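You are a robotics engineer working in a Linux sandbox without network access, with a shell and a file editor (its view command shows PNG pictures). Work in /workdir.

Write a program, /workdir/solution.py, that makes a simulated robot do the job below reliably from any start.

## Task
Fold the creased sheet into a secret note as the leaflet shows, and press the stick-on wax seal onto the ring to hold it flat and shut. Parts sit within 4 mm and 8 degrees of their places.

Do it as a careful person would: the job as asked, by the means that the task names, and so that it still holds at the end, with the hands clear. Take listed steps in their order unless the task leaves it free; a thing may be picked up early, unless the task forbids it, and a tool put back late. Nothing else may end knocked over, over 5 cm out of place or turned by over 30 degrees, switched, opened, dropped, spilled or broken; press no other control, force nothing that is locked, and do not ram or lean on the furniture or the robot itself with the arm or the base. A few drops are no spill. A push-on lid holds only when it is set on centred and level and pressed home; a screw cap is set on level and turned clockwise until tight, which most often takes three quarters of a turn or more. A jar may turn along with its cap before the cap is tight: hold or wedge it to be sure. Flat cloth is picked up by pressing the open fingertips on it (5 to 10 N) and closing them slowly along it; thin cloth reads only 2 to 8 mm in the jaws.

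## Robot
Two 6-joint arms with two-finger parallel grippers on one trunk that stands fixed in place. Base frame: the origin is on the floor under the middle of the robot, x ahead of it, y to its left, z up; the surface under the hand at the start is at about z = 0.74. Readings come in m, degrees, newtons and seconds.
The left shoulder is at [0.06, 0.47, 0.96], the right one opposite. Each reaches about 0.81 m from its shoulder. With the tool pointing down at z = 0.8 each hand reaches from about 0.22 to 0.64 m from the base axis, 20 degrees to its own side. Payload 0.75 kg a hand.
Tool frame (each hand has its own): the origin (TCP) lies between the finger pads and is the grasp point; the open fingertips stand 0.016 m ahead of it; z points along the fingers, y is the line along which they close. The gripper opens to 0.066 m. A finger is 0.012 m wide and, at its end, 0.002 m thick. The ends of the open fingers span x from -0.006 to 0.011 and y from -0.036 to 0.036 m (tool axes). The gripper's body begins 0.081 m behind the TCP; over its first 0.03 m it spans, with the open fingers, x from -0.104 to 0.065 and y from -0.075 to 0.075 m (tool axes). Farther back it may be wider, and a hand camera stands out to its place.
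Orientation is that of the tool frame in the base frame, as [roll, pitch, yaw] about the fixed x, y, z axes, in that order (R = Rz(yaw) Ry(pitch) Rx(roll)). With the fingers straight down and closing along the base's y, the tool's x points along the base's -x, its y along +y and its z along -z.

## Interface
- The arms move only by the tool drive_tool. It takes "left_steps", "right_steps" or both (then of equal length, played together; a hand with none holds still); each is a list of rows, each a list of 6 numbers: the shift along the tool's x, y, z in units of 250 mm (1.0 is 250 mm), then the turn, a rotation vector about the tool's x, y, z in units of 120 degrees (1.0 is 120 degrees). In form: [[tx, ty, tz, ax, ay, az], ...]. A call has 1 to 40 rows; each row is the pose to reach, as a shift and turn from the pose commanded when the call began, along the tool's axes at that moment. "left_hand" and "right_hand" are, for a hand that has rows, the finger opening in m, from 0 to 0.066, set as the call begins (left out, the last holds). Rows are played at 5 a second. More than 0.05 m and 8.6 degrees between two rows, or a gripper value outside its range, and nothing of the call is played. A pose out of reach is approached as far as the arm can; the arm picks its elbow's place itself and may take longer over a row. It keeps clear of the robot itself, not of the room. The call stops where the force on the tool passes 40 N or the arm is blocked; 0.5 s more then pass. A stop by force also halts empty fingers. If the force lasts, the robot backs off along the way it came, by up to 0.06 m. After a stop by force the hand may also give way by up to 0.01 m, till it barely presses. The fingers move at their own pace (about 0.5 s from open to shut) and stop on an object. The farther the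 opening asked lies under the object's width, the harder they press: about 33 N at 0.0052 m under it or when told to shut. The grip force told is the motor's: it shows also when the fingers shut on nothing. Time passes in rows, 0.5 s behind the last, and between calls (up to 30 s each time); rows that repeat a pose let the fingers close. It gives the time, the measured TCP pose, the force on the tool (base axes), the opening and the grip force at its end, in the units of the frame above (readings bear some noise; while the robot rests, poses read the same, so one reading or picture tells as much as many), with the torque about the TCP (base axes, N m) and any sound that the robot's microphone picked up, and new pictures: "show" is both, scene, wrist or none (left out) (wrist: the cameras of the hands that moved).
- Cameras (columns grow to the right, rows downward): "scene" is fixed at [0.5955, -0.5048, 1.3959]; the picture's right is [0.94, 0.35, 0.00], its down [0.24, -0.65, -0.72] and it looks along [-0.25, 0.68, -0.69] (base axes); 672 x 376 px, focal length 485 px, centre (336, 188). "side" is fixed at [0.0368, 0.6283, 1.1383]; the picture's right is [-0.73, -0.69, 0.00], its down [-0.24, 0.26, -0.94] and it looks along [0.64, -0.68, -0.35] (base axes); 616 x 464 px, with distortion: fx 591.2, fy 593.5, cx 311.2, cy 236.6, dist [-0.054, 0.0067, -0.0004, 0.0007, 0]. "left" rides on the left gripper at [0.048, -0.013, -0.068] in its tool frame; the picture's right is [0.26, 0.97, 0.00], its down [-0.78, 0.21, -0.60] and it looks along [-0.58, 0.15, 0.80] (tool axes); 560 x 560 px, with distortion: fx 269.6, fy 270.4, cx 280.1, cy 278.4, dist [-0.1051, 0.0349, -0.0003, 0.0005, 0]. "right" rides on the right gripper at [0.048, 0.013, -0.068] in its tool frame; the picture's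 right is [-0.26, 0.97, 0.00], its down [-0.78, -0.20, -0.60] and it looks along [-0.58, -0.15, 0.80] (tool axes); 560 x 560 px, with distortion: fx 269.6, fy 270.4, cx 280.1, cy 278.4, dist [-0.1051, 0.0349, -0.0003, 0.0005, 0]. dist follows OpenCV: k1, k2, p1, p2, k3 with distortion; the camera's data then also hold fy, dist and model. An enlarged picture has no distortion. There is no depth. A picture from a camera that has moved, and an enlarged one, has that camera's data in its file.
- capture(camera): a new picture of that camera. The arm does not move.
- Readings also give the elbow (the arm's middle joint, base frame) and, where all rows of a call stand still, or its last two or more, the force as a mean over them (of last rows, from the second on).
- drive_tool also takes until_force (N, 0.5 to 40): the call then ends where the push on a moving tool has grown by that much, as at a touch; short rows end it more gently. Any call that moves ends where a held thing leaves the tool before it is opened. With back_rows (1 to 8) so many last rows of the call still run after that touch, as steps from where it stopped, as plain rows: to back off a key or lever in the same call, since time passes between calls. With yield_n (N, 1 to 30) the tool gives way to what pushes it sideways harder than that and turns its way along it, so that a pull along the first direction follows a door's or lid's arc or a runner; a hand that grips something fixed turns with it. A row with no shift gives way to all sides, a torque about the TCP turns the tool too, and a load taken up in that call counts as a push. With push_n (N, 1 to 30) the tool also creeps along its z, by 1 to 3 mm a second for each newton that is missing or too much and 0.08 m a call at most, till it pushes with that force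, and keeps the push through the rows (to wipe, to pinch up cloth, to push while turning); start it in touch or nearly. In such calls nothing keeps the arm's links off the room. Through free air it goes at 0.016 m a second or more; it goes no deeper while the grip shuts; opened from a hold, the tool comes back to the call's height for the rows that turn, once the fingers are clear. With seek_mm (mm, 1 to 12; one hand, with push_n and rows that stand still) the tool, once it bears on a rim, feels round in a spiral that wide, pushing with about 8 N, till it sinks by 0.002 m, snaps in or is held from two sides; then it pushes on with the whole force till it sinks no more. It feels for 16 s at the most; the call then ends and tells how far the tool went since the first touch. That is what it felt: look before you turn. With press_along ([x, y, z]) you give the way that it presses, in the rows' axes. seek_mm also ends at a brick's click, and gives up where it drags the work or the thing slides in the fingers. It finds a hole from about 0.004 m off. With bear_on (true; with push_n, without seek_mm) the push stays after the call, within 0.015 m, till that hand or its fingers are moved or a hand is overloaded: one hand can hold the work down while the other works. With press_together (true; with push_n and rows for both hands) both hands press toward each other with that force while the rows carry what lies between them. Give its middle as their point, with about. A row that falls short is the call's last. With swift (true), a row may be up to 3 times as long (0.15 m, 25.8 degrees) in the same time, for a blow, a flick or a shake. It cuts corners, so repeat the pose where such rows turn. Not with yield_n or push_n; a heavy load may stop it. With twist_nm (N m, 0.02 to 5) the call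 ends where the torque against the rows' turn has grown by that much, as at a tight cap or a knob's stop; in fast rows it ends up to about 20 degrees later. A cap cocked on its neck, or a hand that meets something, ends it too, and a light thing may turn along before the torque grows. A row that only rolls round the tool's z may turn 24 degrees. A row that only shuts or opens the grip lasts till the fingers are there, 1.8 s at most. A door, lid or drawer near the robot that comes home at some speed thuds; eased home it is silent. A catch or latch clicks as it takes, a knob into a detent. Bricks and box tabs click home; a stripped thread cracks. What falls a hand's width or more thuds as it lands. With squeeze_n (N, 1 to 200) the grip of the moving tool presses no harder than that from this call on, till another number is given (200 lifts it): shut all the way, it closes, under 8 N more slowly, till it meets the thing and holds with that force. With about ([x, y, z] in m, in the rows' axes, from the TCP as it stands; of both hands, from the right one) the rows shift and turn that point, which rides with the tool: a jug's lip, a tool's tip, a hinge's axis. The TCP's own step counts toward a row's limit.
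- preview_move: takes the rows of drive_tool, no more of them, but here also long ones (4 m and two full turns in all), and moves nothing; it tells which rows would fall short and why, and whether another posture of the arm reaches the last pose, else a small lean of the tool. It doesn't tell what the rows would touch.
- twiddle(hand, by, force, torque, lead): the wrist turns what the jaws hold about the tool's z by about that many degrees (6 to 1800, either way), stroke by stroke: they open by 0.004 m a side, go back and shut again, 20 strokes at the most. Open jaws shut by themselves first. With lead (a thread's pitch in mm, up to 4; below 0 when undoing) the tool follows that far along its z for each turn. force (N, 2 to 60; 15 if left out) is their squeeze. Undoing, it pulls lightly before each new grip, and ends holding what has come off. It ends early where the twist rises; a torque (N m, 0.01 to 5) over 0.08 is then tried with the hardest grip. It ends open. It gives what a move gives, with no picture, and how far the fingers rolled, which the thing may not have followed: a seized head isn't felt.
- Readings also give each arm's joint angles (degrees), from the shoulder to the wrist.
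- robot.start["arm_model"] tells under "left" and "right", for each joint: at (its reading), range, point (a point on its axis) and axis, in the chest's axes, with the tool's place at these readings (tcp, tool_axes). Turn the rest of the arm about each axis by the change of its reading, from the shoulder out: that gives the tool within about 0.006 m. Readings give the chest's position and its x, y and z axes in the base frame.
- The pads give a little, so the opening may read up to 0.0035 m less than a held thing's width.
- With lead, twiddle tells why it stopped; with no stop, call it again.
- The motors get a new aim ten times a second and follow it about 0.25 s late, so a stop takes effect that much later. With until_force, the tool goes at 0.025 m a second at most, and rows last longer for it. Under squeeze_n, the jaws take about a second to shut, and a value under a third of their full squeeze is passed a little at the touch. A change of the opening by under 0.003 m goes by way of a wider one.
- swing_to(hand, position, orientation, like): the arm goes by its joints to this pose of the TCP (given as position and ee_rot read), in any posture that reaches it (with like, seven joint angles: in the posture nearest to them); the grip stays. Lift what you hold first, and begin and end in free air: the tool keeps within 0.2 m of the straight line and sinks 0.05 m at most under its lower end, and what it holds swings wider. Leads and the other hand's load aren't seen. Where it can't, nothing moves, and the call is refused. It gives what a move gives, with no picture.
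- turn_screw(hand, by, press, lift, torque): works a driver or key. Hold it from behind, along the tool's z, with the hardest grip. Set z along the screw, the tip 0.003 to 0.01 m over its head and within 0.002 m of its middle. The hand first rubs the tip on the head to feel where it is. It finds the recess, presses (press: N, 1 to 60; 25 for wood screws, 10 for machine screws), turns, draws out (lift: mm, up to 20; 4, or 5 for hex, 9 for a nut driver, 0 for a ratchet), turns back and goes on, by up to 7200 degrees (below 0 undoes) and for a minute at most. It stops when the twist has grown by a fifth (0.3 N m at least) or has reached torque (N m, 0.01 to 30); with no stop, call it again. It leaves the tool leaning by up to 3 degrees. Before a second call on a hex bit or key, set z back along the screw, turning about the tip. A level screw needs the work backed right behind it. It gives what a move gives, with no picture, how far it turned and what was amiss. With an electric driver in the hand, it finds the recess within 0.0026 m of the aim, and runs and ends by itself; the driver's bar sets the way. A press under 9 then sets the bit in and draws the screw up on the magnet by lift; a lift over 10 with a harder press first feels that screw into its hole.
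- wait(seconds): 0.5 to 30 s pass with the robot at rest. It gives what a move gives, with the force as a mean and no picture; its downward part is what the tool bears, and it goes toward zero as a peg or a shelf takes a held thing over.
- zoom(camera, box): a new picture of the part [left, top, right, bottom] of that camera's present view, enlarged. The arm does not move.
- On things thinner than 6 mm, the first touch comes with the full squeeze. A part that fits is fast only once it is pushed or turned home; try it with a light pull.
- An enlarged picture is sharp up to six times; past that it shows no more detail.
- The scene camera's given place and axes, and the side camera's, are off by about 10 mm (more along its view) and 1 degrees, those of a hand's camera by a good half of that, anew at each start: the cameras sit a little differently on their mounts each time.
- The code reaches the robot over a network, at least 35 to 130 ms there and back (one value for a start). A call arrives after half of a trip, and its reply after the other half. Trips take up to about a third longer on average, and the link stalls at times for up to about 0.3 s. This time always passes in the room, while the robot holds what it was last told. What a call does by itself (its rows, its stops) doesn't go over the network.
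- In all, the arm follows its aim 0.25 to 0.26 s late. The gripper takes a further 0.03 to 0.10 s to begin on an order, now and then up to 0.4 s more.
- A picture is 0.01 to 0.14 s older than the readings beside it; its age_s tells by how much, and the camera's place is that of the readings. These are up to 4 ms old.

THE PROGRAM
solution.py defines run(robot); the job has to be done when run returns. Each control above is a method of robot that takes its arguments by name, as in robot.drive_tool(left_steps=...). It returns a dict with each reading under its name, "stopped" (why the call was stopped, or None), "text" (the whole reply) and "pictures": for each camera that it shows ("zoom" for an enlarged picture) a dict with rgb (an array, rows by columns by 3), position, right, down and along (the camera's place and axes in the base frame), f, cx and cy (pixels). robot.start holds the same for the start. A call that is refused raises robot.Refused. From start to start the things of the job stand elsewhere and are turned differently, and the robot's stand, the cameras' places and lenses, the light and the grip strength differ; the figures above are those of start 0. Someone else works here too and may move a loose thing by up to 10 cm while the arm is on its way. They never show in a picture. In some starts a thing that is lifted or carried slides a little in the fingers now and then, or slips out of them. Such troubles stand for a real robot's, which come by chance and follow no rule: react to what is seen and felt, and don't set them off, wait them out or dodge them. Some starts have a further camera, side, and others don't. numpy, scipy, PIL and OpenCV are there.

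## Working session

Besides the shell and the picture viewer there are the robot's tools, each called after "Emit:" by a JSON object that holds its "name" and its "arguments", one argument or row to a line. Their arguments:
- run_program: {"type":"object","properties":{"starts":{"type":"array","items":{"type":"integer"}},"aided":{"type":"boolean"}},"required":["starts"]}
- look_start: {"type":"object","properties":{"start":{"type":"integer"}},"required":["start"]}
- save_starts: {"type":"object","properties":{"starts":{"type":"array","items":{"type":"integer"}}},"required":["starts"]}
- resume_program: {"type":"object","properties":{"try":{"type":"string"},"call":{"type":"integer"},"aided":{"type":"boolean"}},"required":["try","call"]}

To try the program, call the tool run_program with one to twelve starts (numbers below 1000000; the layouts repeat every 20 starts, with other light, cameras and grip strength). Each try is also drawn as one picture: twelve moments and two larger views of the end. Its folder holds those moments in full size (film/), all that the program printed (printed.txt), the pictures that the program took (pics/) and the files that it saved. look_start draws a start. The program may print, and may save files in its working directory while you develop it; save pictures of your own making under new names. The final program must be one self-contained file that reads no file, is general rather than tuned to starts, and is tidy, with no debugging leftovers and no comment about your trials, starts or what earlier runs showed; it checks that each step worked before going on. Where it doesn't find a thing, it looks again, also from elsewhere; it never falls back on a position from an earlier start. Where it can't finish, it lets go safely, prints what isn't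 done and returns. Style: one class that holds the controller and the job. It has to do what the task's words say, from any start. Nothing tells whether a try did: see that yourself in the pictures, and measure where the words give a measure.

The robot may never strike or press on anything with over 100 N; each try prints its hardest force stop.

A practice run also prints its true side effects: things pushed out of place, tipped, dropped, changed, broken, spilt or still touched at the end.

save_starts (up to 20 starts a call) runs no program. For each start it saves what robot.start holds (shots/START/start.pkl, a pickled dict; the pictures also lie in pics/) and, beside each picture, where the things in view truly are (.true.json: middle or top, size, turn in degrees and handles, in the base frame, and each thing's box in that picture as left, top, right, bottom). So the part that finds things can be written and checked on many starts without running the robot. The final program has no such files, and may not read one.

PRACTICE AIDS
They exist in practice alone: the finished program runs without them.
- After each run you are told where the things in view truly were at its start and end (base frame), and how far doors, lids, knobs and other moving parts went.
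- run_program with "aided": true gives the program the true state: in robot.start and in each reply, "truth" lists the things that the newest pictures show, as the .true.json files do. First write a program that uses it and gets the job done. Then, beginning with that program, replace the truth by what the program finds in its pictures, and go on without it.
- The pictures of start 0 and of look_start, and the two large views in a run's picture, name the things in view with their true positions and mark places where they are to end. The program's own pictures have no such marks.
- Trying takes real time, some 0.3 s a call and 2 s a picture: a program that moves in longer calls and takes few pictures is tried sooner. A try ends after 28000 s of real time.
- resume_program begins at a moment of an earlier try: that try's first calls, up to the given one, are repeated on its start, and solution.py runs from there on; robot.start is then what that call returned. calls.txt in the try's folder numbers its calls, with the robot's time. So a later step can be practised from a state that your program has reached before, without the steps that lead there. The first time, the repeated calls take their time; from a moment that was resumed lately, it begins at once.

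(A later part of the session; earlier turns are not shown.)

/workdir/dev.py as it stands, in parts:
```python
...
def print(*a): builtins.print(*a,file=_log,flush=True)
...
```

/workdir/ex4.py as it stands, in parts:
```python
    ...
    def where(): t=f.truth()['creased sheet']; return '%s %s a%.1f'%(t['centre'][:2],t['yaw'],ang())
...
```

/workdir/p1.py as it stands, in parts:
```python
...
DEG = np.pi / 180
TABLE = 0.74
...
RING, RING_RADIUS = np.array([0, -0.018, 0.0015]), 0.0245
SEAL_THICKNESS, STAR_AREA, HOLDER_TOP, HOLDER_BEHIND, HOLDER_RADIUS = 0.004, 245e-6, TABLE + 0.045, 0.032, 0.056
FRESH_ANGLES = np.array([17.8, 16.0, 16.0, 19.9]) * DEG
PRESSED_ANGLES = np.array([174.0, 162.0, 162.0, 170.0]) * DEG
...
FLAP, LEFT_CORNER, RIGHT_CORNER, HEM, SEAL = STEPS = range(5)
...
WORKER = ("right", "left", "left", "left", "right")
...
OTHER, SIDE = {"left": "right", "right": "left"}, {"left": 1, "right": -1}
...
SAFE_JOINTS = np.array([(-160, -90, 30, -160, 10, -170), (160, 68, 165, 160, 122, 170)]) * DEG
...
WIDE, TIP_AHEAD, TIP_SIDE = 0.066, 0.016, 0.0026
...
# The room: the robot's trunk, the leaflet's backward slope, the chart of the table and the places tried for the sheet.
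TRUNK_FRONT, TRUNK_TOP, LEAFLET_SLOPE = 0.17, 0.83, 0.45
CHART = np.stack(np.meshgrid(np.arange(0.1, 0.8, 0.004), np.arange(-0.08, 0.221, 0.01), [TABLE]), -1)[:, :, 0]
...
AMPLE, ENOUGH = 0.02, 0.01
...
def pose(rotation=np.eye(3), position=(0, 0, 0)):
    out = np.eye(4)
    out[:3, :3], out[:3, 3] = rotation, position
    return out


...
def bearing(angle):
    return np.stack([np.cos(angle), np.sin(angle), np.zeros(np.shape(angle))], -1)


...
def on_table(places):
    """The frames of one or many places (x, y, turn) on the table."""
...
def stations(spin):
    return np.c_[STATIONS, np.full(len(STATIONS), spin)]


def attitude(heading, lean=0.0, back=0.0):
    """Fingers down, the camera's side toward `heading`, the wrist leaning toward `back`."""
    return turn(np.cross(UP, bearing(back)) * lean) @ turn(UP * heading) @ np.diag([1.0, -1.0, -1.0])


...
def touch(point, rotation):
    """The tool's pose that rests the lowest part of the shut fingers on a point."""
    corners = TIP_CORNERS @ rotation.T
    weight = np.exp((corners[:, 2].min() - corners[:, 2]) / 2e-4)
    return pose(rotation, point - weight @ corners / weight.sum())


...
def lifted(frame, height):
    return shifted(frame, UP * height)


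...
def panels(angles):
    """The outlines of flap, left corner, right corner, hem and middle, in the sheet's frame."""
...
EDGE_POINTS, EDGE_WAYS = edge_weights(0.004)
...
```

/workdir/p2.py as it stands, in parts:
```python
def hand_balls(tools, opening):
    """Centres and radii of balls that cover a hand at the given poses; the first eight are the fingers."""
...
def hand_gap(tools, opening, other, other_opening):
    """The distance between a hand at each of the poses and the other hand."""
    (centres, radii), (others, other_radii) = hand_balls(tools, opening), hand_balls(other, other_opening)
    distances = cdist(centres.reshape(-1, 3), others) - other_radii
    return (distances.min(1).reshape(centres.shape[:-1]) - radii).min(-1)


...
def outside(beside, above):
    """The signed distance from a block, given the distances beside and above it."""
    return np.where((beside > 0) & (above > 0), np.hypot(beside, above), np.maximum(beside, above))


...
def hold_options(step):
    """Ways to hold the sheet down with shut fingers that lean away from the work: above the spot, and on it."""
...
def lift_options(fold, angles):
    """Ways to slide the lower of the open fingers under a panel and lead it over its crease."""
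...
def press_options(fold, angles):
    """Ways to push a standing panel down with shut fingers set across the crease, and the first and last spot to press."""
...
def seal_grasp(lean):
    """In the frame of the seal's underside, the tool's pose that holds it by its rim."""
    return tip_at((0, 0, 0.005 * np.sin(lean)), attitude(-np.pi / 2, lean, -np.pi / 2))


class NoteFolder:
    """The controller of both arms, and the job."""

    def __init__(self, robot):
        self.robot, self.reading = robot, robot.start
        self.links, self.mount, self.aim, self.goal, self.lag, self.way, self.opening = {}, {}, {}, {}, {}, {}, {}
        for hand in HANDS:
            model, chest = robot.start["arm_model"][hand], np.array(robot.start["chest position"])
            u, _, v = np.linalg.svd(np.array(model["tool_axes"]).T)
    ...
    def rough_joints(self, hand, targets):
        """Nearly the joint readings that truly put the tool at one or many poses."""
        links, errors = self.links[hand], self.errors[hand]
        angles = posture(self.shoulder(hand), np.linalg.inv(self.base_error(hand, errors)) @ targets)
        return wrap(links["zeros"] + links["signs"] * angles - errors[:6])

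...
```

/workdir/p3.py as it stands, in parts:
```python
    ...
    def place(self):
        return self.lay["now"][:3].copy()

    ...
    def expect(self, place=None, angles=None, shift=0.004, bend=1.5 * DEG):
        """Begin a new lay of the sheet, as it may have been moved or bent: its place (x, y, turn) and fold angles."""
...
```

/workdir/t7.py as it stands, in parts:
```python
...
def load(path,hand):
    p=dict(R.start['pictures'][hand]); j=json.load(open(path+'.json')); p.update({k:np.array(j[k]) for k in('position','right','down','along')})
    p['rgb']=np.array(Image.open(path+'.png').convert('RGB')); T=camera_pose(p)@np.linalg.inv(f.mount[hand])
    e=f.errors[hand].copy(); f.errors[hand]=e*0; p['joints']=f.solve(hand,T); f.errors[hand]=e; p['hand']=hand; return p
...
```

```bash
cd /workdir; cat ex3.py; echo ------; cat ex4.py; echo -----
```

```text
def run(robot):
    f=resume(robot,9,'024_start9/seen.pkl')
    for px,dx,Fp,Fd,spin,step in ((-0.11,0.12,5,10,30,0.004),(-0.05,0.125,5,10,-30,0.004),(-0.11,0.12,8,8,20,0.007)):
        S=f.sheet(); yaw=f.lay['now'][2]/DEG
        hold(f,'right',px,0,-90-yaw,15,200-yaw,Fp); hold(f,'left',dx,0,90-yaw,15,160-yaw,Fd); f.st('held')
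        T=f.true_pose('left'); T[2,3]+=0; pivot=apply(S,(px,0,0)); tip=apply(S,(dx,0,0)); R=T[:3,:3]
        R=attitude(160*DEG,15*DEG,90*DEG)
        for part in ((.17,.33,.5),(.67,.83,1)):
            f.glide('left',[tip_at(pivot+turn(UP*spin*DEG*t)@(tip-pivot),R) for t in part],step,Fd); f.st('turn'); print(f.reading['left_contact_force'],f.reading['right_contact_force'],f.tip('right'))
        f.glide('left',[lifted(f.true_pose('left'),0.03)]); f.glide('right',[lifted(f.true_pose('right'),0.03)])
        c=pivot+turn(UP*spin*DEG)@(S[:3,3]-pivot); print('want',c*1e3,yaw+spin)
        f.park('right'); f.disturbed(0.02,0.03,[c[0],c[1],(yaw+spin)*DEG]); f.travel('left',f.viewpoint('left',f.sheet()[:3,3],50,0,0),left_hand=WIDE); f.look('left'); f.st('seen'); f.park('left')
------
NAMES=('front flap','left corner','right corner','hem')
def hold(f,h,X,Y,back,lean,heading,F=8):
    H=f.sheet()@tip_at((X,Y,0),attitude(heading*DEG,lean*DEG,back*DEG))
    f.travel(h,lifted(H,0.015),**{h+'_hand':0}); f.settle(h,lifted(H,0.005),0.0015); f.bear(h,H,F); print('hold',f.tip(h),f.joints(h)/DEG)
def fold(f,h,k,along,r,reach,skew,facing,spots,inward=0,spat=True):
    other='left' if h=='right' else 'right'
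    ang=lambda:abs(f.truth()['creased sheet '+NAMES[k]]['now'])
    def where(): t=f.truth()['creased sheet']; return '%s %s a%.1f'%(t['centre'][:2],t['yaw'],ang())
    f.lay['now'][3]=np.pi if k!=FLAP else f.lay['now'][3]
    C=f.crease(k); back=-np.pi/2+skew*DEG
    def S(a,lean): return C@tip_at((along,-r*np.cos(a*DEG),r*np.sin(a*DEG)),attitude(back+facing*np.pi/2,lean*DEG,back),facing*WIDE/2)
    a0=max(ang()-10,7); T1=S(a0,45); T0=pose(position=C[:3,:3]@bearing(back)*reach)@T1
    arc=[S(a,max(25,63-a)) for a in (20,40,60,80,100,120,140,160)]
    print('gap',hand_gap([T0,T1]+arc,WIDE,f.true_pose(other),0))
    if spat:
      f.travel(h,lifted(T0,0.005),**{h+'_hand':WIDE}); f.settle(h,T0,0.0015); print(where(),f.joints(h)/DEG); snap(f,h)
      f.glide(h,[T1],0.006); print('in',where()); f.glide(h,arc[:3],0.006); print('60',where()); f.glide(h,arc[3:],0.006); print('160',where()); snap(f,h)
      f.glide(h,arc[-2:1:-2],0.012); f.glide(h,[lifted(f.true_pose(h),0.05)],0.012); print('stands',where())
    def P(al,r,a,lean,z=0): return C@tip_at((al,-r*np.cos(a*DEG),r*np.sin(a*DEG)+z),attitude(-np.pi/2+inward*np.pi,lean*DEG,-np.pi/2))
    a0=min(ang()-35,120); al=spots[0]
    push=[P(al,r-(r-0.018)*t,a0+(160-a0)*t,22-10*t) for t in np.linspace(0,1,6)]
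    print('gap',hand_gap(push+[P(al,0.01,180,10) for al in spots],0,f.true_pose(other),0))
    f.travel(h,push[0],**{h+'_hand':0}); f.glide(h,push[1:],0.008); print('pushed',where())
    for al in spots:
        f.glide(h,[P(al,0.01,180,10,0.005)],0.008); f.settle(h,P(al,0.01,180,10,0.004),0.001); w1=where()
        f.bear(h,P(al,0.01,180,10,0.001),12,0,8); print(al,'tip',apply(np.linalg.inv(C)@f.true_pose(h),(TIP_SIDE,0,TIP_AHEAD))*1e3,f.reading[h+'_contact_force'],w1,where())
        f.glide(h,[P(al,0.01,180,10,0.008)],0.008)
    f.glide(h,[lifted(f.true_pose(h),0.05)],0.012); f.st('done'); f.lay['now'][3+k]=ang()*DEG
def stars(picture, view, height):
    image=picture["rgb"].astype("f4")
    red,green,blue=image.transpose(2,0,1)
    yellow=(green>1.5*blue+10)&(red>0.9*green)&(green>0.62*red)
    wax=(red>1.7*green+5)&(red>1.6*blue)
    count,labels,stats,centres=cv2.connectedComponentsWithStats(yellow.astype("u1"))
    out=[]
    camera=np.linalg.inv(view)
    for i in range(1,count):
        if stats[i,4]<15: continue
        ray=camera[:3,:3]@rays(picture,centres[i]); 
        if ray[2]>-0.2: continue
        p=camera[:3,3]+ray*(height-camera[2,3])/ray[2]
        g=np.mgrid[-0.022:0.0221:0.0004,-0.022:0.0221:0.0004]; z=g[0]+1j*g[1]
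        px=project(picture,apply(view,p+np.stack([g[0],g[1],0*g[0]],-1)))
        Y=sample(yellow.astype("f4"),px); W=sample(wax.astype("f4"),px)
        c=(Y*z).sum()/Y.sum(); m5=(Y*((z-c)/abs(z-c+1e-9))**5*abs(z-c)**2).sum()/(Y*abs(z-c)**2).sum()
        ring=(abs(z)>0.016)&(abs(z)<0.02)
        out.append((p+[c.real,c.imag,0],Y.sum()*0.16,abs(m5),np.angle(m5)/5/DEG,W[ring].mean(),stats[i,4]))
    return out
def rays(picture,pixels):
    K=np.array([[picture["f"],0,picture["cx"]],[0,picture.get("fy",picture["f"]),picture["cy"]],[0,0,1]])
    xy=cv2.undistortPoints(np.reshape(pixels,(-1,1,2))+0.5,K,np.array(picture.get("dist",np.zeros(5)))).reshape(np.shape(pixels))
    return np.concatenate([xy,np.ones(xy.shape[:-1]+(1,))],-1)
def run(robot):
    f=resume(robot,9,'024_start9/seen.pkl')
    for px,dx,Fp,Fd,spin,step in ((-0.11,0.12,5,10,30,0.004),(-0.05,0.125,5,10,-30,0.004),(-0.11,0.12,8,8,20,0.007)):
        S=f.sheet(); yaw=f.lay['now'][2]/DEG
        hold(f,'right',px,0,-90-yaw,15,200-yaw,Fp); hold(f,'left',dx,0,90-yaw,15,160-yaw,Fd); f.st('held')
        T=f.true_pose('left'); T[2,3]+=0; pivot=apply(S,(px,0,0)); tip=apply(S,(dx,0,0)); R=T[:3,:3]
        R=attitude(160*DEG,15*DEG,90*DEG)
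        for part in ((.17,.33,.5),(.67,.83,1)):
            f.glide('left',[tip_at(pivot+turn(UP*spin*DEG*t)@(tip-pivot),R) for t in part],step,Fd); f.st('turn'); print(f.reading['left_contact_force'],f.reading['right_contact_force'],f.tip('right'))
        f.glide('left',[lifted(f.true_pose('left'),0.03)]); f.glide('right',[lifted(f.true_pose('right'),0.03)])
        c=pivot+turn(UP*spin*DEG)@(S[:3,3]-pivot); print('want',c*1e3,yaw+spin)
        f.park('right'); f.disturbed(0.02,0.03,[c[0],c[1],(yaw+spin)*DEG]); f.travel('left',f.viewpoint('left',f.sheet()[:3,3],50,0,0),left_hand=WIDE); f.look('left'); f.st('seen'); f.park('left')
-----
```

View /workdir/start0/pics/000_scene.png

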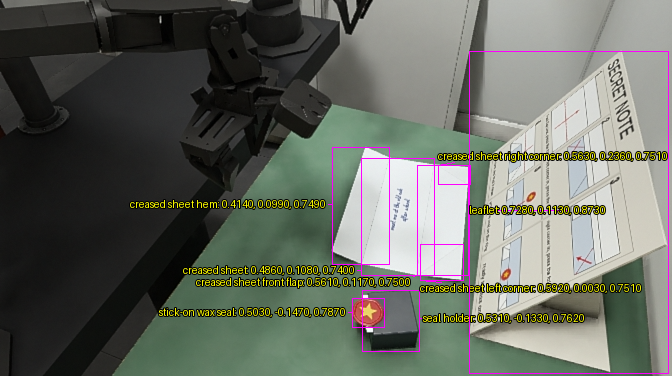

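```bash
cd /workdir; ls old runs | tr '\n' ' '; grep -n "def " old/core_ctx2.py | tr '\n' ' ' | cut -c1-3000; echo; python3 - <<'E'
import json,glob
d=json.load(open(sorted(glob.glob('shots/9/pics/*scene.true.json'))[0]))
for t in d['things']: print(t)
E
```

```text
old: an.py an2.py an3.py an4.py an5.py an6.py core_ctx2.py ex.py lib0.py tab.py  runs: 002_start1 003_start7 004_start7 005_start7 006_start9 007_start1 008_start9 009_start9 010_start9 011_start9 012_start9 013_start12 013_start9 014_start7 014_start9 015_start12 015_start9 016_start9 017_start9 018_start9 019_start12 019_start9 020_start9 021_start9 022_start9 023_start9 024_start9 025_start9 026_start9 027_start9 028_start9 029_start9 030_start9 031_start9 35:def turn(vector): 39:def turn_vector(matrix): 43:def pose(rotation=np.eye(3), position=(0, 0, 0)): 49:def nudge(six): 53:def apply(frame, points): 57:def unit(vectors): 61:def wrap(angle): 65:def bearing(azimuth): 69:def on_table(place): 73:def attitude(heading, lean=0.0, back=0.0): 78:def tip_at(point, rotation, across=0.0): 83:def lifted(frame, height): 87:def between(start, end, step, step_turn=6 * DEG): 95:def project(picture, points): 107:def camera_pose(picture): 112:def sample(image, pixels): 120:def greenness(rgb): 124:def crease_frames(angles): 133:def panel_frames(angles): 137:def panels(angles): 149:def edge_weights(spacing): 167:def finger_lines(opening): 174:def normals(picture, points, ways): 180:def find_steps(image, pixels, outward, reach, judge): 193:def paper_to_table(profiles, inner, outer): 199:def finger_to_room(profiles, inner, outer): 203:def slopes(function, x): 208:def refine(residuals, guess, spread, scale, rounds=3): 218:def condense(slope, miss, scale, noise): 225:def unnudge(frame): 230:def at_crease(along, radius, angle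, lean, facing, opening=0.0): 236:def hand_balls(tools, opening): 247:def hand_gap(tools, opening, other, other_opening): 253:def posture(shoulder, tools): 267:    def __init__(self, robot): 289:    def read_pose(self, hand): 293:    def shoulder(self, hand): 296:    def chain(self, hand, joints): 307:    def invert(self, hand, target, joints): 318:    def joints(self, hand, tool=None): 322:    def base_error(self, hand, errors): 326:    def true_pose(self, hand, joints=None, errors=None): 332:    def true_camera(self, hand, joints, errors): 335:    def solve(self, hand, target, near=None): 348:    def sag(self, hand, joints): 358:    def sync(self, hand): 366:    def play(self, hand, aims, **options): 383:    def aim_for(self, hand, joints, way): 387:    def follow(self, hand, track, **options): 397:    def bend(self, hand, joints, force, across=0.0): 402:    def glide(self, hand, poses, step=0.01, force=0.0, **options): 413:    def bear(self, hand, target, force, across=0.0, hold=0): 420:    def settle(self, hand, target, within=0.0007): 439:    def travel(self, hand, target, height=0.11, **options): 454:    def grip(self, hand, opening, **options): 459:    def shoot(self, hand): 466:    def view(self, picture): 471:    def sheet(self): 474:    def new_lay(self, values, spread): 479:    def sighting_miss(self, sighting, x): 484:    def adjust(self, rounds=2): 511:    def fit_fingers(self, picture): 520:        def edges(errors): 539:    def search_sheet(self, picture, reach, turn_reach): 564:    def fit_sheet(self, picture, place, angle_spread, reaches=(14, 8, 4, 3)): 569:        def shapes(x): 590:            def residuals(x): 606:    def surprise(self, sighting): 612:    def disturbed(self, shift=0.02, bend=2 * DEG, place=None): 620:    def look(self, hand, picture=None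): 638:    def viewpoint(self, hand, centre, heading, lean, back, distance=0.15): 649:    def park(self, hand): 653:    def find

{'name': 'creased sheet', 'centre': [0.424, 0.106, 0.74], 'size': [0.279, 0.092, 0.0], 'yaw': -24.0, 'tilt': 0, 'foot_top_z': [0.74, 0.74], 'box': [257, 198, 346, 243]}
{'name': 'stick-on wax seal', 'centre': [0.434, -0.175, 0.787], 'size': [0.046, 0.046, 0.004], 'yaw': -71.0, 'tilt': 0, 'foot_top_z': [0.785, 0.789]}
{'name': 'creased sheet left corner', 'centre': [0.279, 0.069, 0.751], 'handles': [[0.257, 0.061, 0.749]], 'moves': 'turns', 'axis': [-0.37, 0.91, -0.22], 'pivot': [0.293, 0.075, 0.751], 'now': -16.0, 'shut_open': [-180.0, 0.0], 'box': [264, 244, 295, 264]}
{'name': 'creased sheet front flap', 'centre': [0.392, 0.036, 0.75], 'moves': 'turns', 'axis': [-0.91, 0.41, 0.0], 'pivot': [0.405, 0.064, 0.74], 'now': 17.8, 'shut_open': [180.0, 0.0], 'box': [263, 225, 347, 254]}
{'name': 'creased sheet hem', 'centre': [0.453, 0.171, 0.749], 'handles': [[0.461, 0.187, 0.756]], 'moves': 'turns', 'axis': [0.91, -0.41, 0.0], 'pivot': [0.443, 0.148, 0.741], 'now': 19.9, 'shut_open': [180.0, 0.0], 'box': [253, 182, 338, 214]}
{'name': 'seal holder', 'centre': [0.464, -0.165, 0.762], 'size': [0.07, 0.073, 0.045], 'yaw': -71.0, 'tilt': 0, 'foot_top_z': [0.74, 0.785], 'box': [391, 251, 425, 286]}
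{'name': 'grooved post', 'centre': [0.365, -0.365, 0.785], 'size': [0.02, 0.02, 0.09], 'yaw': 0.0, 'tilt': 0, 'foot_top_z': [0.74, 0.83], 'box': [432, 346, 454, 376]}
{'name': 'creased sheet right corner', 'centre': [0.492, -0.027, 0.751], 'handles': [[0.5, -0.049, 0.749]], 'moves': 'turns', 'axis': [-0.92, -0.32, 0.22], 'pivot': [0.487, -0.013, 0.751], 'now': -16.0, 'shut_open': [-180.0, 0.0]}
{'name': 'grooved post', 'centre': [0.43, -0.365, 0.785], 'size': [0.02, 0.02, 0.09], 'yaw': 180.0, 'tilt': 0, 'foot_top_z': [0.74, 0.83], 'box': [453, 326, 476, 359]}
{'name': 'grooved post', 'centre': [0.365, -0.43, 0.785], 'size': [0.02, 0.02, 0.09], 'yaw': -90.0, 'tilt': 0, 'foot_top_z': [0.74, 0.83]}
{'name': 'grooved post', 'centre': [0.43, -0.43, 0.785], 'size': [0.02, 0.02, 0.09], 'yaw': -90.0, 'tilt': 0, 'foot_top_z': [0.74, 0.83], 'box': [478, 350, 503, 376]}
```

```bash
cd /workdir; python3 - <<'E'
import json,glob
for s in range(20):
    seen={}
    for p in sorted(glob.glob(f'shots/{s}/pics/*.true.json')):
        for t in json.load(open(p))['things']:
            if 'creased' in t['name'] or 'seal' in t['name'] or 'leaflet' in t['name']: continue
            seen[(t['name'],tuple(t['centre']))]=(t.get('size'),t.get('foot_top_z'))
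    print(s,[(k[0],k[1][:2],v[0][:2] if v[0] else None,v[1][1] if v[1] else None) for k,v in seen.items()])
E
```

```text
0 [('grooved post', (0.315, -0.365), [0.02, 0.02], 0.83), ('grooved post', (0.38, -0.365), [0.02, 0.02], 0.83), ('grooved post', (0.315, -0.43), [0.02, 0.02], 0.83), ('grooved post', (0.38, -0.43), [0.02, 0.02], 0.83), ('post box roof', (0.51, -0.395), [0.116, 0.116], 0.79)]
1 [('grooved post', (0.33, -0.465), [0.02, 0.02], 0.83), ('grooved post', (0.265, -0.465), [0.02, 0.02], 0.83)]
2 [('grooved post', (0.315, -0.315), [0.02, 0.02], 0.83), ('grooved post', (0.38, -0.315), [0.02, 0.02], 0.83), ('grooved post', (0.315, -0.38), [0.02, 0.02], 0.83), ('grooved post', (0.38, -0.38), [0.02, 0.02], 0.83), ('post box roof', (0.51, -0.345), [0.116, 0.116], 0.79)]
3 [('grooved post', (0.265, -0.365), [0.02, 0.02], 0.83), ('grooved post', (0.33, -0.365), [0.02, 0.02], 0.83)]
4 [('grooved post', (0.33, -0.415), [0.02, 0.02], 0.83), ('grooved post', (0.265, -0.415), [0.02, 0.02], 0.83), ('grooved post', (0.33, -0.48), [0.02, 0.02], 0.83), ('post box roof', (0.46, -0.445), [0.116, 0.116], 0.79)]
5 [('grooved post', (0.265, -0.315), [0.02, 0.02], 0.83), ('grooved post', (0.33, -0.315), [0.02, 0.02], 0.83), ('grooved post', (0.265, -0.38), [0.02, 0.02], 0.83), ('grooved post', (0.33, -0.38), [0.02, 0.02], 0.83)]
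6 [('grooved post', (0.33, -0.365), [0.02, 0.02], 0.83), ('grooved post', (0.265, -0.365), [0.02, 0.02], 0.83), ('grooved post', (0.33, -0.43), [0.02, 0.02], 0.83), ('grooved post', (0.265, -0.43), [0.02, 0.02], 0.83), ('post box roof', (0.46, -0.395), [0.116, 0.116], 0.79)]
7 [('grooved post', (0.365, -0.365), [0.02, 0.02], 0.83), ('grooved post', (0.43, -0.365), [0.02, 0.02], 0.83), ('grooved post', (0.365, -0.43), [0.02, 0.02], 0.83), ('grooved post', (0.43, -0.43), [0.02, 0.02], 0.83)]
8 [('grooved post', (0.315, -0.315), [0.02, 0.02], 0.83), ('grooved post', (0.38, -0.315), [0.02, 0.02], 0.83), ('grooved post', (0.315, -0.38), [0.02, 0.02], 0.83), ('grooved post', (0.38, -0.38), [0.02, 0.02], 0.83), ('post box roof', (0.51, -0.345), [0.116, 0.116], 0.79)]
9 [('grooved post', (0.365, -0.365), [0.02, 0.02], 0.83), ('grooved post', (0.43, -0.365), [0.02, 0.02], 0.83), ('grooved post', (0.365, -0.43), [0.02, 0.02], 0.83), ('grooved post', (0.43, -0.43), [0.02, 0.02], 0.83)]
10 [('grooved post', (0.365, -0.465), [0.02, 0.02], 0.83), ('grooved post', (0.43, -0.465), [0.02, 0.02], 0.83), ('grooved post', (0.365, -0.53), [0.02, 0.02], 0.83), ('grooved post', (0.43, -0.53), [0.02, 0.02], 0.83), ('post box roof', (0.56, -0.495), [0.116, 0.116], 0.79)]
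11 [('grooved post', (0.38, -0.415), [0.02, 0.02], 0.83), ('grooved post', (0.315, -0.415), [0.02, 0.02], 0.83), ('grooved post', (0.38, -0.48), [0.02, 0.02], 0.83), ('grooved post', (0.315, -0.48), [0.02, 0.02], 0.83), ('post box roof', (0.51, -0.445), [0.116, 0.116], 0.79)]
12 [('grooved post', (0.38, -0.415), [0.02, 0.02], 0.83), ('grooved post', (0.315, -0.415), [0.02, 0.02], 0.83), ('grooved post', (0.38, -0.48), [0.02, 0.02], 0.83), ('grooved post', (0.315, -0.48), [0.02, 0.02], 0.83), ('post box roof', (0.51, -0.445), [0.116, 0.116], 0.79)]
13 [('grooved post', (0.33, -0.365), [0.02, 0.02], 0.83), ('grooved post', (0.265, -0.365), [0.02, 0.02], 0.83), ('grooved post', (0.33, -0.43), [0.02, 0.02], 0.83), ('grooved post', (0.265, -0.43), [0.02, 0.02], 0.83), ('post box roof', (0.46, -0.395), [0.116, 0.116], 0.79)]
14 [('grooved post', (0.315, -0.365), [0.02, 0.02], 0.83), ('grooved post', (0.38, -0.365), [0.02, 0.02], 0.83), ('grooved post', (0.315, -0.43), [0.02, 0.02], 0.83), ('grooved post', (0.38, -0.43), [0.02, 0.02], 0.83), ('post box roof', (0.51, -0.395), [0.116, 0.116], 0.79)]
15 [('grooved post', (0.33, -0.365), [0.02, 0.02], 0.83), ('grooved post', (0.265, -0.365), [0.02, 0.02], 0.83), ('grooved post', (0.33, -0.43), [0.02, 0.02], 0.83), ('post box roof', (0.46, -0.395), [0.116, 0.116], 0.79)]
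16 [('grooved post', (0.33, -0.465), [0.02, 0.02], 0.83), ('grooved post', (0.265, -0.465), [0.02, 0.02], 0.83), ('grooved post', (0.33, -0.53), [0.02, 0.02], 0.83), ('post box roof', (0.46, -0.495), [0.116, 0.116], 0.79), ('grooved post', (0.265, -0.53), [0.02, 0.02], 0.83)]
17 [('grooved post', (0.315, -0.415), [0.02, 0.02], 0.83), ('grooved post', (0.38, -0.415), [0.02, 0.02], 0.83)]
18 [('grooved post', (0.33, -0.365), [0.02, 0.02], 0.83), ('grooved post', (0.265, -0.365), [0.02, 0.02], 0.83), ('grooved post', (0.33, -0.43), [0.02, 0.02], 0.83), ('grooved post', (0.265, -0.43), [0.02, 0.02], 0.83), ('post box roof', (0.46, -0.395), [0.116, 0.116], 0.79)]
19 [('grooved post', (0.38, -0.315), [0.02, 0.02], 0.83), ('grooved post', (0.315, -0.315), [0.02, 0.02], 0.83), ('grooved post', (0.315, -0.38), [0.02, 0.02], 0.83), ('grooved post', (0.38, -0.38), [0.02, 0.02], 0.83), ('post box roof', (0.51, -0.345), [0.116, 0.116], 0.79)]
```

```bash
cd /workdir
cat > p4a.py <<'E'

    # ---- planning ----

    def clearance(self, points):
        """How far points are from the leaflet, the robot's trunk, the things at the table's side and the seal's holder."""
        x, y, z = np.moveaxis(points, -1, 0)
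        distances = [(self.far[0] + self.far[1] * y + LEAFLET_SLOPE * (z - TABLE) - x) * 0.9,
                     outside(np.minimum(x - TRUNK_FRONT, y - WORK_AREA_RIGHT), z - TRUNK_TOP)]
        if self.holder is not None:
            distances.append(outside(np.hypot(x - self.holder[0], y - self.holder[1]) - HOLDER_RADIUS, z - self.holder[2]))
        return np.minimum.reduce(distances)

    def room(self, hand, tools, opening):
        """How much room a hand has at poses, from the things around it and from its joints' limits."""
        joints, (centres, radii) = self.rough_joints(hand, tools), hand_balls(tools, opening)
        slack = np.minimum(joints - SAFE_JOINTS[0], SAFE_JOINTS[1] - joints).min(-1)
        return np.minimum(0.1 * slack, (self.clearance(centres) - radii).min(-1))

    def sheet_room(self, places, angles):
        """How much room the sheet has at places, from the things around it and from the table's edge."""
        frames = on_table(places)
        rim, feet = (points @ np.swapaxes(frames[..., :3, :3], -1, -2) + frames[..., None, :3, 3]
                     for points in (EDGE_POINTS[::3] @ np.vstack(panels(angles)), panels(angles)[-1]))
        return np.minimum(self.clearance(rim).min(-1) + 0.004, (feet[..., 0] - self.near[0] - self.near[1] * feet[..., 1]).min(-1) + 0.025)

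    def plan(self, step, places):
        """For each place of the sheet, the room there is for a step; for the first, the best hold and moves."""
        worker, holds = WORKER[step], hold_options(step)
        angles = np.where(np.arange(4) < step, np.maximum(self.angles(), PRESSED_ANGLES), self.angles())
        phases = seal_options() if step == SEAL else (lift_options(step, angles), press_options(step, angles))
        sheets = on_table(places)[:, None, None]
        margins = np.minimum(self.room(OTHER[worker], sheets @ holds, 0).min(-1), self.sheet_room(places, angles)[:, None])
        moves = []
        for options, opening in zip(phases, (WIDE, 0)):
            gaps = np.array([hand_gap(options, opening, hold, 0).min(-1) for hold in holds[:, 1]])
            rooms = np.array([self.room(worker, sheet @ options, opening).min(-1) for sheet in sheets])
            merits = np.minimum(np.minimum(rooms[:, None], gaps), AMPLE) - np.linspace(0, 0.004, len(options))
            margins = np.minimum(margins, merits.max(-1))
            moves.append(options[merits[0].argmax(-1)])
        best = np.argmax(margins[0] - np.linspace(0, 0.002, len(holds)))
        return margins.max(-1), (holds[best], *(move[best] for move in moves))
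E
python3 - <<'E'
import re
p=open('/workdir/p1.py').read()
p=p.replace("TRUNK_FRONT, TRUNK_TOP, LEAFLET_SLOPE = 0.17, 0.83, 0.45","TRUNK_FRONT, TRUNK_TOP, WORK_AREA_RIGHT, LEAFLET_SLOPE = 0.17, 0.83, -0.28, 0.45")
open('/workdir/p1.py','w').write(p)
p=open('/workdir/p2.py').read()
p=p.replace('''class NoteFolder:''','''def seal_options():
    """Ways to set the seal on the ring, and to press its middle and its two sides with shut fingers."""
    settings = [pose(position=RING) @ seal_grasp(lean * DEG) for lean in (0, 15)]
    presses = [[touch(RING + (0, y, SEAL_THICKNESS), attitude(heading * DEG, lean * DEG, -np.pi / 2)) for y in (0, 0.015, -0.01)]
               for lean in (5, 15) for heading in (180, 225, 270)]
    return (np.array([(lifted(setting, 0.04), setting) for setting in settings]),
            np.array([(lifted(spots[0], 0.04), *spots) for spots in presses]))


class NoteFolder:''')
open('/workdir/p2.py','w').write(p)
E
cat > off.py <<'E'
import pickle,json,glob,time,sys
import numpy as np
exec(open('/workdir/core.py').read())
np.set_printoptions(precision=1,suppress=True,linewidth=170)
def things(s):
    out={}
    for p in sorted(glob.glob(f'/workdir/shots/{s}/pics/*.true.json')):
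        for t in json.load(open(p))['things']:
            if t['name']=='grooved post' and 'grooved post' in out and out['grooved post']['centre'][0]<t['centre'][0]: continue
            out[t['name']]=t
    return out
def make(s):
    class R: start=pickle.load(open(f'/workdir/shots/{s}/start.pkl','rb'))
    f=NoteFolder(R); T=things(s); L=T['leaflet']; yaw=(L['yaw']+45)%90-45
    c=np.array(L['centre'][:2])-0.0965*bearing(yaw*DEG)[:2]; sl=-np.tan(yaw*DEG)
    f.far=(c[0]-sl*c[1],sl); f.near=(T['grooved post']['centre'][0]-0.115,0)
    if 'seal holder' in T: f.holder=np.r_[T['seal holder']['centre'][:2],0.789]
    S=T['creased sheet']; f.expect(np.r_[S['centre'][:2],S['yaw']*DEG],FRESH_ANGLES,0.05)
    return f
E
cat p1.py p2.py p3.py p4a.py > core.py
cat > t8.py <<'E'
exec(open('off.py').read())
for s in map(int,sys.argv[1:]):
    f=make(s); print(s,'far',np.array(f.far)*1e3,'near',f.near[0],'holder',None if f.holder is None else f.holder[:2]*1e3,'sheet',f.place()*[1e3,1e3,1/DEG])
    for yaw in (-30,-15,0,15,30):
        o='  %3d '%yaw; t=time.time()
        for step in STEPS:
            P=stations(yaw*DEG); m,_=f.plan(step,P); o+='%5.1f n%3d (%3.0f,%3.0f) | '%(m.max()*1e3,(m>ENOUGH).sum(),*(P[m>min(ENOUGH,m.max()-1e-3)].mean(0)[:2]*1e3))
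        print(o,'%.1fs'%(time.time()-t),flush=True)
E
(python3 t8.py 9 6 > /tmp/a.txt &  python3 t8.py 16 0 > /tmp/b.txt; wait; cat /tmp/a.txt /tmp/b.txt)
```

```text
16 far [ 514.1 -194.4] near 0.15000000000000002 holder [ 348. -243.] sheet [364.  35. -91.]
  -30   5.5 n  0 (350, -6) |  17.5 n  6 (340, -3) |  -3.9 n  0 (314,146) |  18.4 n 14 (332, 13) |  20.0 n 31 (343, 23) |  3.1s
  -15   9.2 n  0 (338, 26) |   4.6 n  0 (343, -0) |  -2.8 n  0 (314, 98) |  20.0 n 15 (332, 19) |  20.0 n 25 (338, 21) |  3.1s
    0  19.6 n 18 (336, 61) |   4.0 n  0 (342, 72) |   2.2 n  0 (314,130) |  20.0 n 28 (335, 41) |  15.4 n 21 (341, 11) |  3.0s
   15  18.7 n 19 (346, 23) |  -2.4 n  0 (350,130) |   1.7 n  0 (350,-30) |  19.7 n 20 (346, 25) |  17.6 n 25 (340, 17) |  3.1s
   30   8.2 n  0 (350,-30) |  -1.1 n  0 (374,-30) |   3.2 n  0 (347, 62) |  15.2 n  7 (353, -5) |  18.4 n 20 (339,  8) |  3.1s
0 far [639.2 -69.9] near 0.2 holder [ 531. -133.] sheet [486. 108.  97.]
  -30  16.3 n 25 (386, 54) |  19.2 n107 (385, 87) |  16.6 n 17 (351,146) |  20.0 n111 (387, 89) |  20.0 n 36 (363, 32) |  3.1s
  -15  19.1 n 42 (383, 80) |  18.2 n 84 (410, 71) |  16.6 n 46 (363,133) |  20.0 n138 (397, 88) |  20.0 n 41 (375, 29) |  3.2s
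    0  20.0 n 72 (378, 77) |  17.3 n 72 (414, 54) |  19.5 n 79 (363,121) |  20.0 n182 (396, 85) |  18.6 n 57 (373, 16) |  3.2s
   15  19.8 n 77 (387, 69) |  12.5 n  4 (458, 26) |  20.0 n 97 (379,112) |  20.0 n180 (404, 82) |  20.0 n 48 (380,  5) |  3.3s
   30  19.3 n 53 (375, 55) |  10.4 n  2 (434, 18) |  20.0 n126 (401,104) |  19.7 n164 (410, 81) |  20.0 n 37 (376, -1) |  3.1sTraceback (most recent call last):
  File "/workdir/t8.py", line 3, in <module>
    f=make(s); print(s,'far',np.array(f.far)*1e3,'near',f.near[0],'holder',None if f.holder is None else f.holder[:2]*1e3,'sheet',f.place()*[1e3,1e3,1/DEG])
  File "<string>", line 14, in make
KeyError: 'leaflet'
```

```bash
cd /workdir; python3 - <<'E'
p=open('off.py').read()
p=p.replace("L=T['leaflet'];","L=T.get('leaflet',{'yaw':0,'centre':[0.70,0.1]});")
open('off.py','w').write(p)
E
cat > t8.py <<'E'
exec(open('off.py').read())
for s in map(int,sys.argv[1:]):
    f=make(s); print(s,'far',np.array(f.far)*1e3,'near',f.near[0],'holder',None if f.holder is None else f.holder[:2]*1e3,'sheet',f.place()*[1e3,1e3,1/DEG])
    for yaw in (-90,-60,-45,-30,-15,0,15,30,45,60,90):
        o='  %3d '%yaw; t=time.time()
        for step in STEPS:
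            P=stations(yaw*DEG); m,_=f.plan(step,P); o+='%5.1f n%3d (%3.0f,%3.0f) | '%(m.max()*1e3,(m>ENOUGH).sum(),*(P[m>min(ENOUGH,m.max()-1e-3)].mean(0)[:2]*1e3))
        print(o,'%.1fs'%(time.time()-t),flush=True)
E
(python3 t8.py 6 > /tmp/a.txt &  python3 t8.py 16 > /tmp/b.txt; wait; cat /tmp/a.txt /tmp/b.txt)
python3 - <<'E'
exec(open('/workdir/off.py').read())
for s in range(20):
    f=make(s); T=things(s); print(s,'leaflet' in T,'far@.07 %.0f slant %.2f'%((f.far[0]+.07*f.far[1])*1e3,f.far[1]),'near %.2f'%f.near[0],None if f.holder is None else f.holder[:2]*1e3,f.place()*[1e3,1e3,1/DEG])
E
```

```text
6 far [ 555.6 -158.4] near 0.15000000000000002 holder [ 468. -171.] sheet [410.  28. -90.]
  -90  13.6 n  5 (422, 66) |  20.0 n121 (356,105) | -14.5 n  0 (290,146) |   9.0 n  0 (302,122) |  20.0 n 47 (328, 15) |  3.3s
  -60  18.7 n 18 (384, 61) |  20.0 n110 (344, 93) |   4.2 n  0 (302,130) |  20.0 n112 (332, 89) |  20.0 n 60 (333, 35) |  3.1s
  -45  16.8 n 15 (371, 67) |  19.7 n 78 (342, 89) |  11.7 n  1 (314,130) |  20.0 n 78 (342, 89) |  20.0 n 48 (350, 40) |  3.2s
  -30  14.1 n  4 (368, 58) |  18.9 n 42 (353, 82) |   6.8 n  0 (330,151) |  20.0 n 56 (346, 84) |  20.0 n 41 (359, 38) |  3.2s
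  -15  19.1 n 16 (360, 86) |  17.5 n 26 (370, 44) |   5.2 n  0 (326, 34) |  20.0 n 69 (350, 71) |  20.0 n 48 (358, 24) |  3.2s
    0  20.0 n 50 (355, 75) |  15.0 n 24 (383, 42) |  14.4 n  3 (326, 34) |  20.0 n 86 (355, 70) |  18.6 n 47 (358, 17) |  3.1s
   15  19.3 n 49 (360, 60) |   2.8 n  0 (395, 64) |  13.9 n 10 (340, 36) |  20.0 n 74 (363, 70) |  18.6 n 44 (358, 14) |  3.2s
   30  15.2 n  6 (352, 98) |   1.9 n  0 (410,-14) |  15.2 n 15 (355, 98) |  19.7 n 56 (368, 64) |  20.0 n 37 (357,  6) |  3.2s
   45  11.2 n  1 (350,130) |   7.9 n  0 (391, 23) |  18.3 n 40 (362, 62) |  19.5 n 53 (373, 68) |  20.0 n 38 (353, -1) |  3.1s
   60   6.4 n  0 (326, 98) |   2.1 n  0 (386, 31) |  20.0 n 80 (365, 81) |  19.2 n 65 (382, 66) |  18.4 n 45 (336, -1) |  3.2s
   90 -12.4 n  0 (290,-14) |  -9.2 n  0 (326, 34) |  19.2 n 74 (329, 40) |   8.2 n  0 (410, 34) |  18.4 n 21 (323, -8) |  3.2s
16 far [ 514.1 -194.4] near 0.15000000000000002 holder [ 348. -243.] sheet [364.  35. -91.]
  -90  -0.7 n  0 (410,-30) |  20.0 n101 (338, 70) | -14.5 n  0 (290,146) |  -3.0 n  0 (290,162) |  20.0 n 55 (335, 10) |  3.2s
  -60  11.6 n  2 (362, 26) |  20.0 n 81 (330, 69) |   4.3 n  0 (302,130) |  19.3 n 64 (312, 62) |  20.0 n 81 (345, 21) |  3.1s
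  -45   6.6 n  0 (352, 18) |  17.9 n 39 (326, 54) |   6.0 n  0 (302, 98) |  19.3 n 39 (326, 54) |  20.0 n 53 (346, 25) |  3.2s
  -30   5.5 n  0 (350, -6) |  17.5 n  6 (340, -3) |  -3.9 n  0 (314,146) |  18.4 n 14 (332, 13) |  20.0 n 31 (343, 23) |  3.2s
  -15   9.2 n  0 (338, 26) |   4.6 n  0 (343, -0) |  -2.8 n  0 (314, 98) |  20.0 n 15 (332, 19) |  20.0 n 25 (338, 21) |  3.3s
    0  19.6 n 18 (336, 61) |   4.0 n  0 (342, 72) |   2.2 n  0 (314,130) |  20.0 n 28 (335, 41) |  15.4 n 21 (341, 11) |  3.2s
   15  18.7 n 19 (346, 23) |  -2.4 n  0 (350,130) |   1.7 n  0 (350,-30) |  19.7 n 20 (346, 25) |  17.6 n 25 (340, 17) |  3.2s
   30   8.2 n  0 (350,-30) |  -1.1 n  0 (374,-30) |   3.2 n  0 (347, 62) |  15.2 n  7 (353, -5) |  18.4 n 20 (339,  8) |  3.2s
   45   5.5 n  0 (338,-14) |  -0.4 n  0 (374,-14) |   5.8 n  0 (339, 47) |  17.9 n  7 (355, -9) |  20.0 n 25 (335,  4) |  3.2s
   60   7.2 n  0 (326, 26) |   1.2 n  0 (374, 26) |  19.2 n 23 (343, 77) |  18.2 n 17 (361, 31) |  18.4 n 39 (326,  3) |  3.2s
   90  -5.0 n  0 (290,-30) |  -9.2 n  0 (326, 34) |  19.2 n 90 (340, 31) |  19.5 n  9 (419,-12) |  18.4 n 25 (331,-11) |  3.1s
0 True far@.07 634 slant -0.07 near 0.20 [ 531. -133.] [486. 108.  97.]
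1 True far@.07 600 slant 0.14 near 0.15 [ 418. -230.] [404.  55. -58.]
2 True far@.07 655 slant 0.03 near 0.20 [ 438. -113.] [ 408.  105. -143.]
3 True far@.07 586 slant -0.03 near 0.15 [ 304. -163.] [438. 161. -94.]
4 True far@.07 574 slant -0.21 near 0.15 [ 471. -131.] [ 398.   91. -115.]
5 True far@.07 584 slant 0.16 near 0.15 [ 409. -142.] [427. 241. -71.]
6 True far@.07 545 slant -0.16 near 0.15 [ 468. -171.] [410.  28. -90.]
7 False far@.07 603 slant -0.00 near 0.25 [ 523. -175.] [480.  78. 172.]
8 True far@.07 581 slant -0.12 near 0.20 [ 444. -119.] [ 427.  132. -112.]
9 False far@.07 603 slant -0.00 near 0.25 [ 464. -165.] [424. 106. -24.]
10 True far@.07 693 slant -0.11 near 0.25 [ 383. -179.] [455.  61. -50.]
11 True far@.07 637 slant -0.07 near 0.20 [ 546. -173.] [ 396.   58. -110.]
12 True far@.07 608 slant -0.02 near 0.20 [ 375. -217.] [467.  42. -92.]
13 True far@.07 576 slant -0.14 near 0.15 [ 391. -122.] [ 416.  124. -102.]
14 True far@.07 546 slant 0.12 near 0.20 [ 405. -128.] [437. 124. -96.]
15 True far@.07 557 slant -0.07 near 0.15 [ 414. -157.] [408. 175. 105.]
16 True far@.07 501 slant -0.19 near 0.15 [ 348. -243.] [364.  35. -91.]
17 True far@.07 616 slant -0.29 near 0.20 [ 474. -163.] [383. 138.  93.]
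18 True far@.07 600 slant 0.02 near 0.15 [506. -94.] [367.  74. -95.]
19 False far@.07 603 slant -0.00 near 0.20 [445. -96.] [412. 103.   9.]
```

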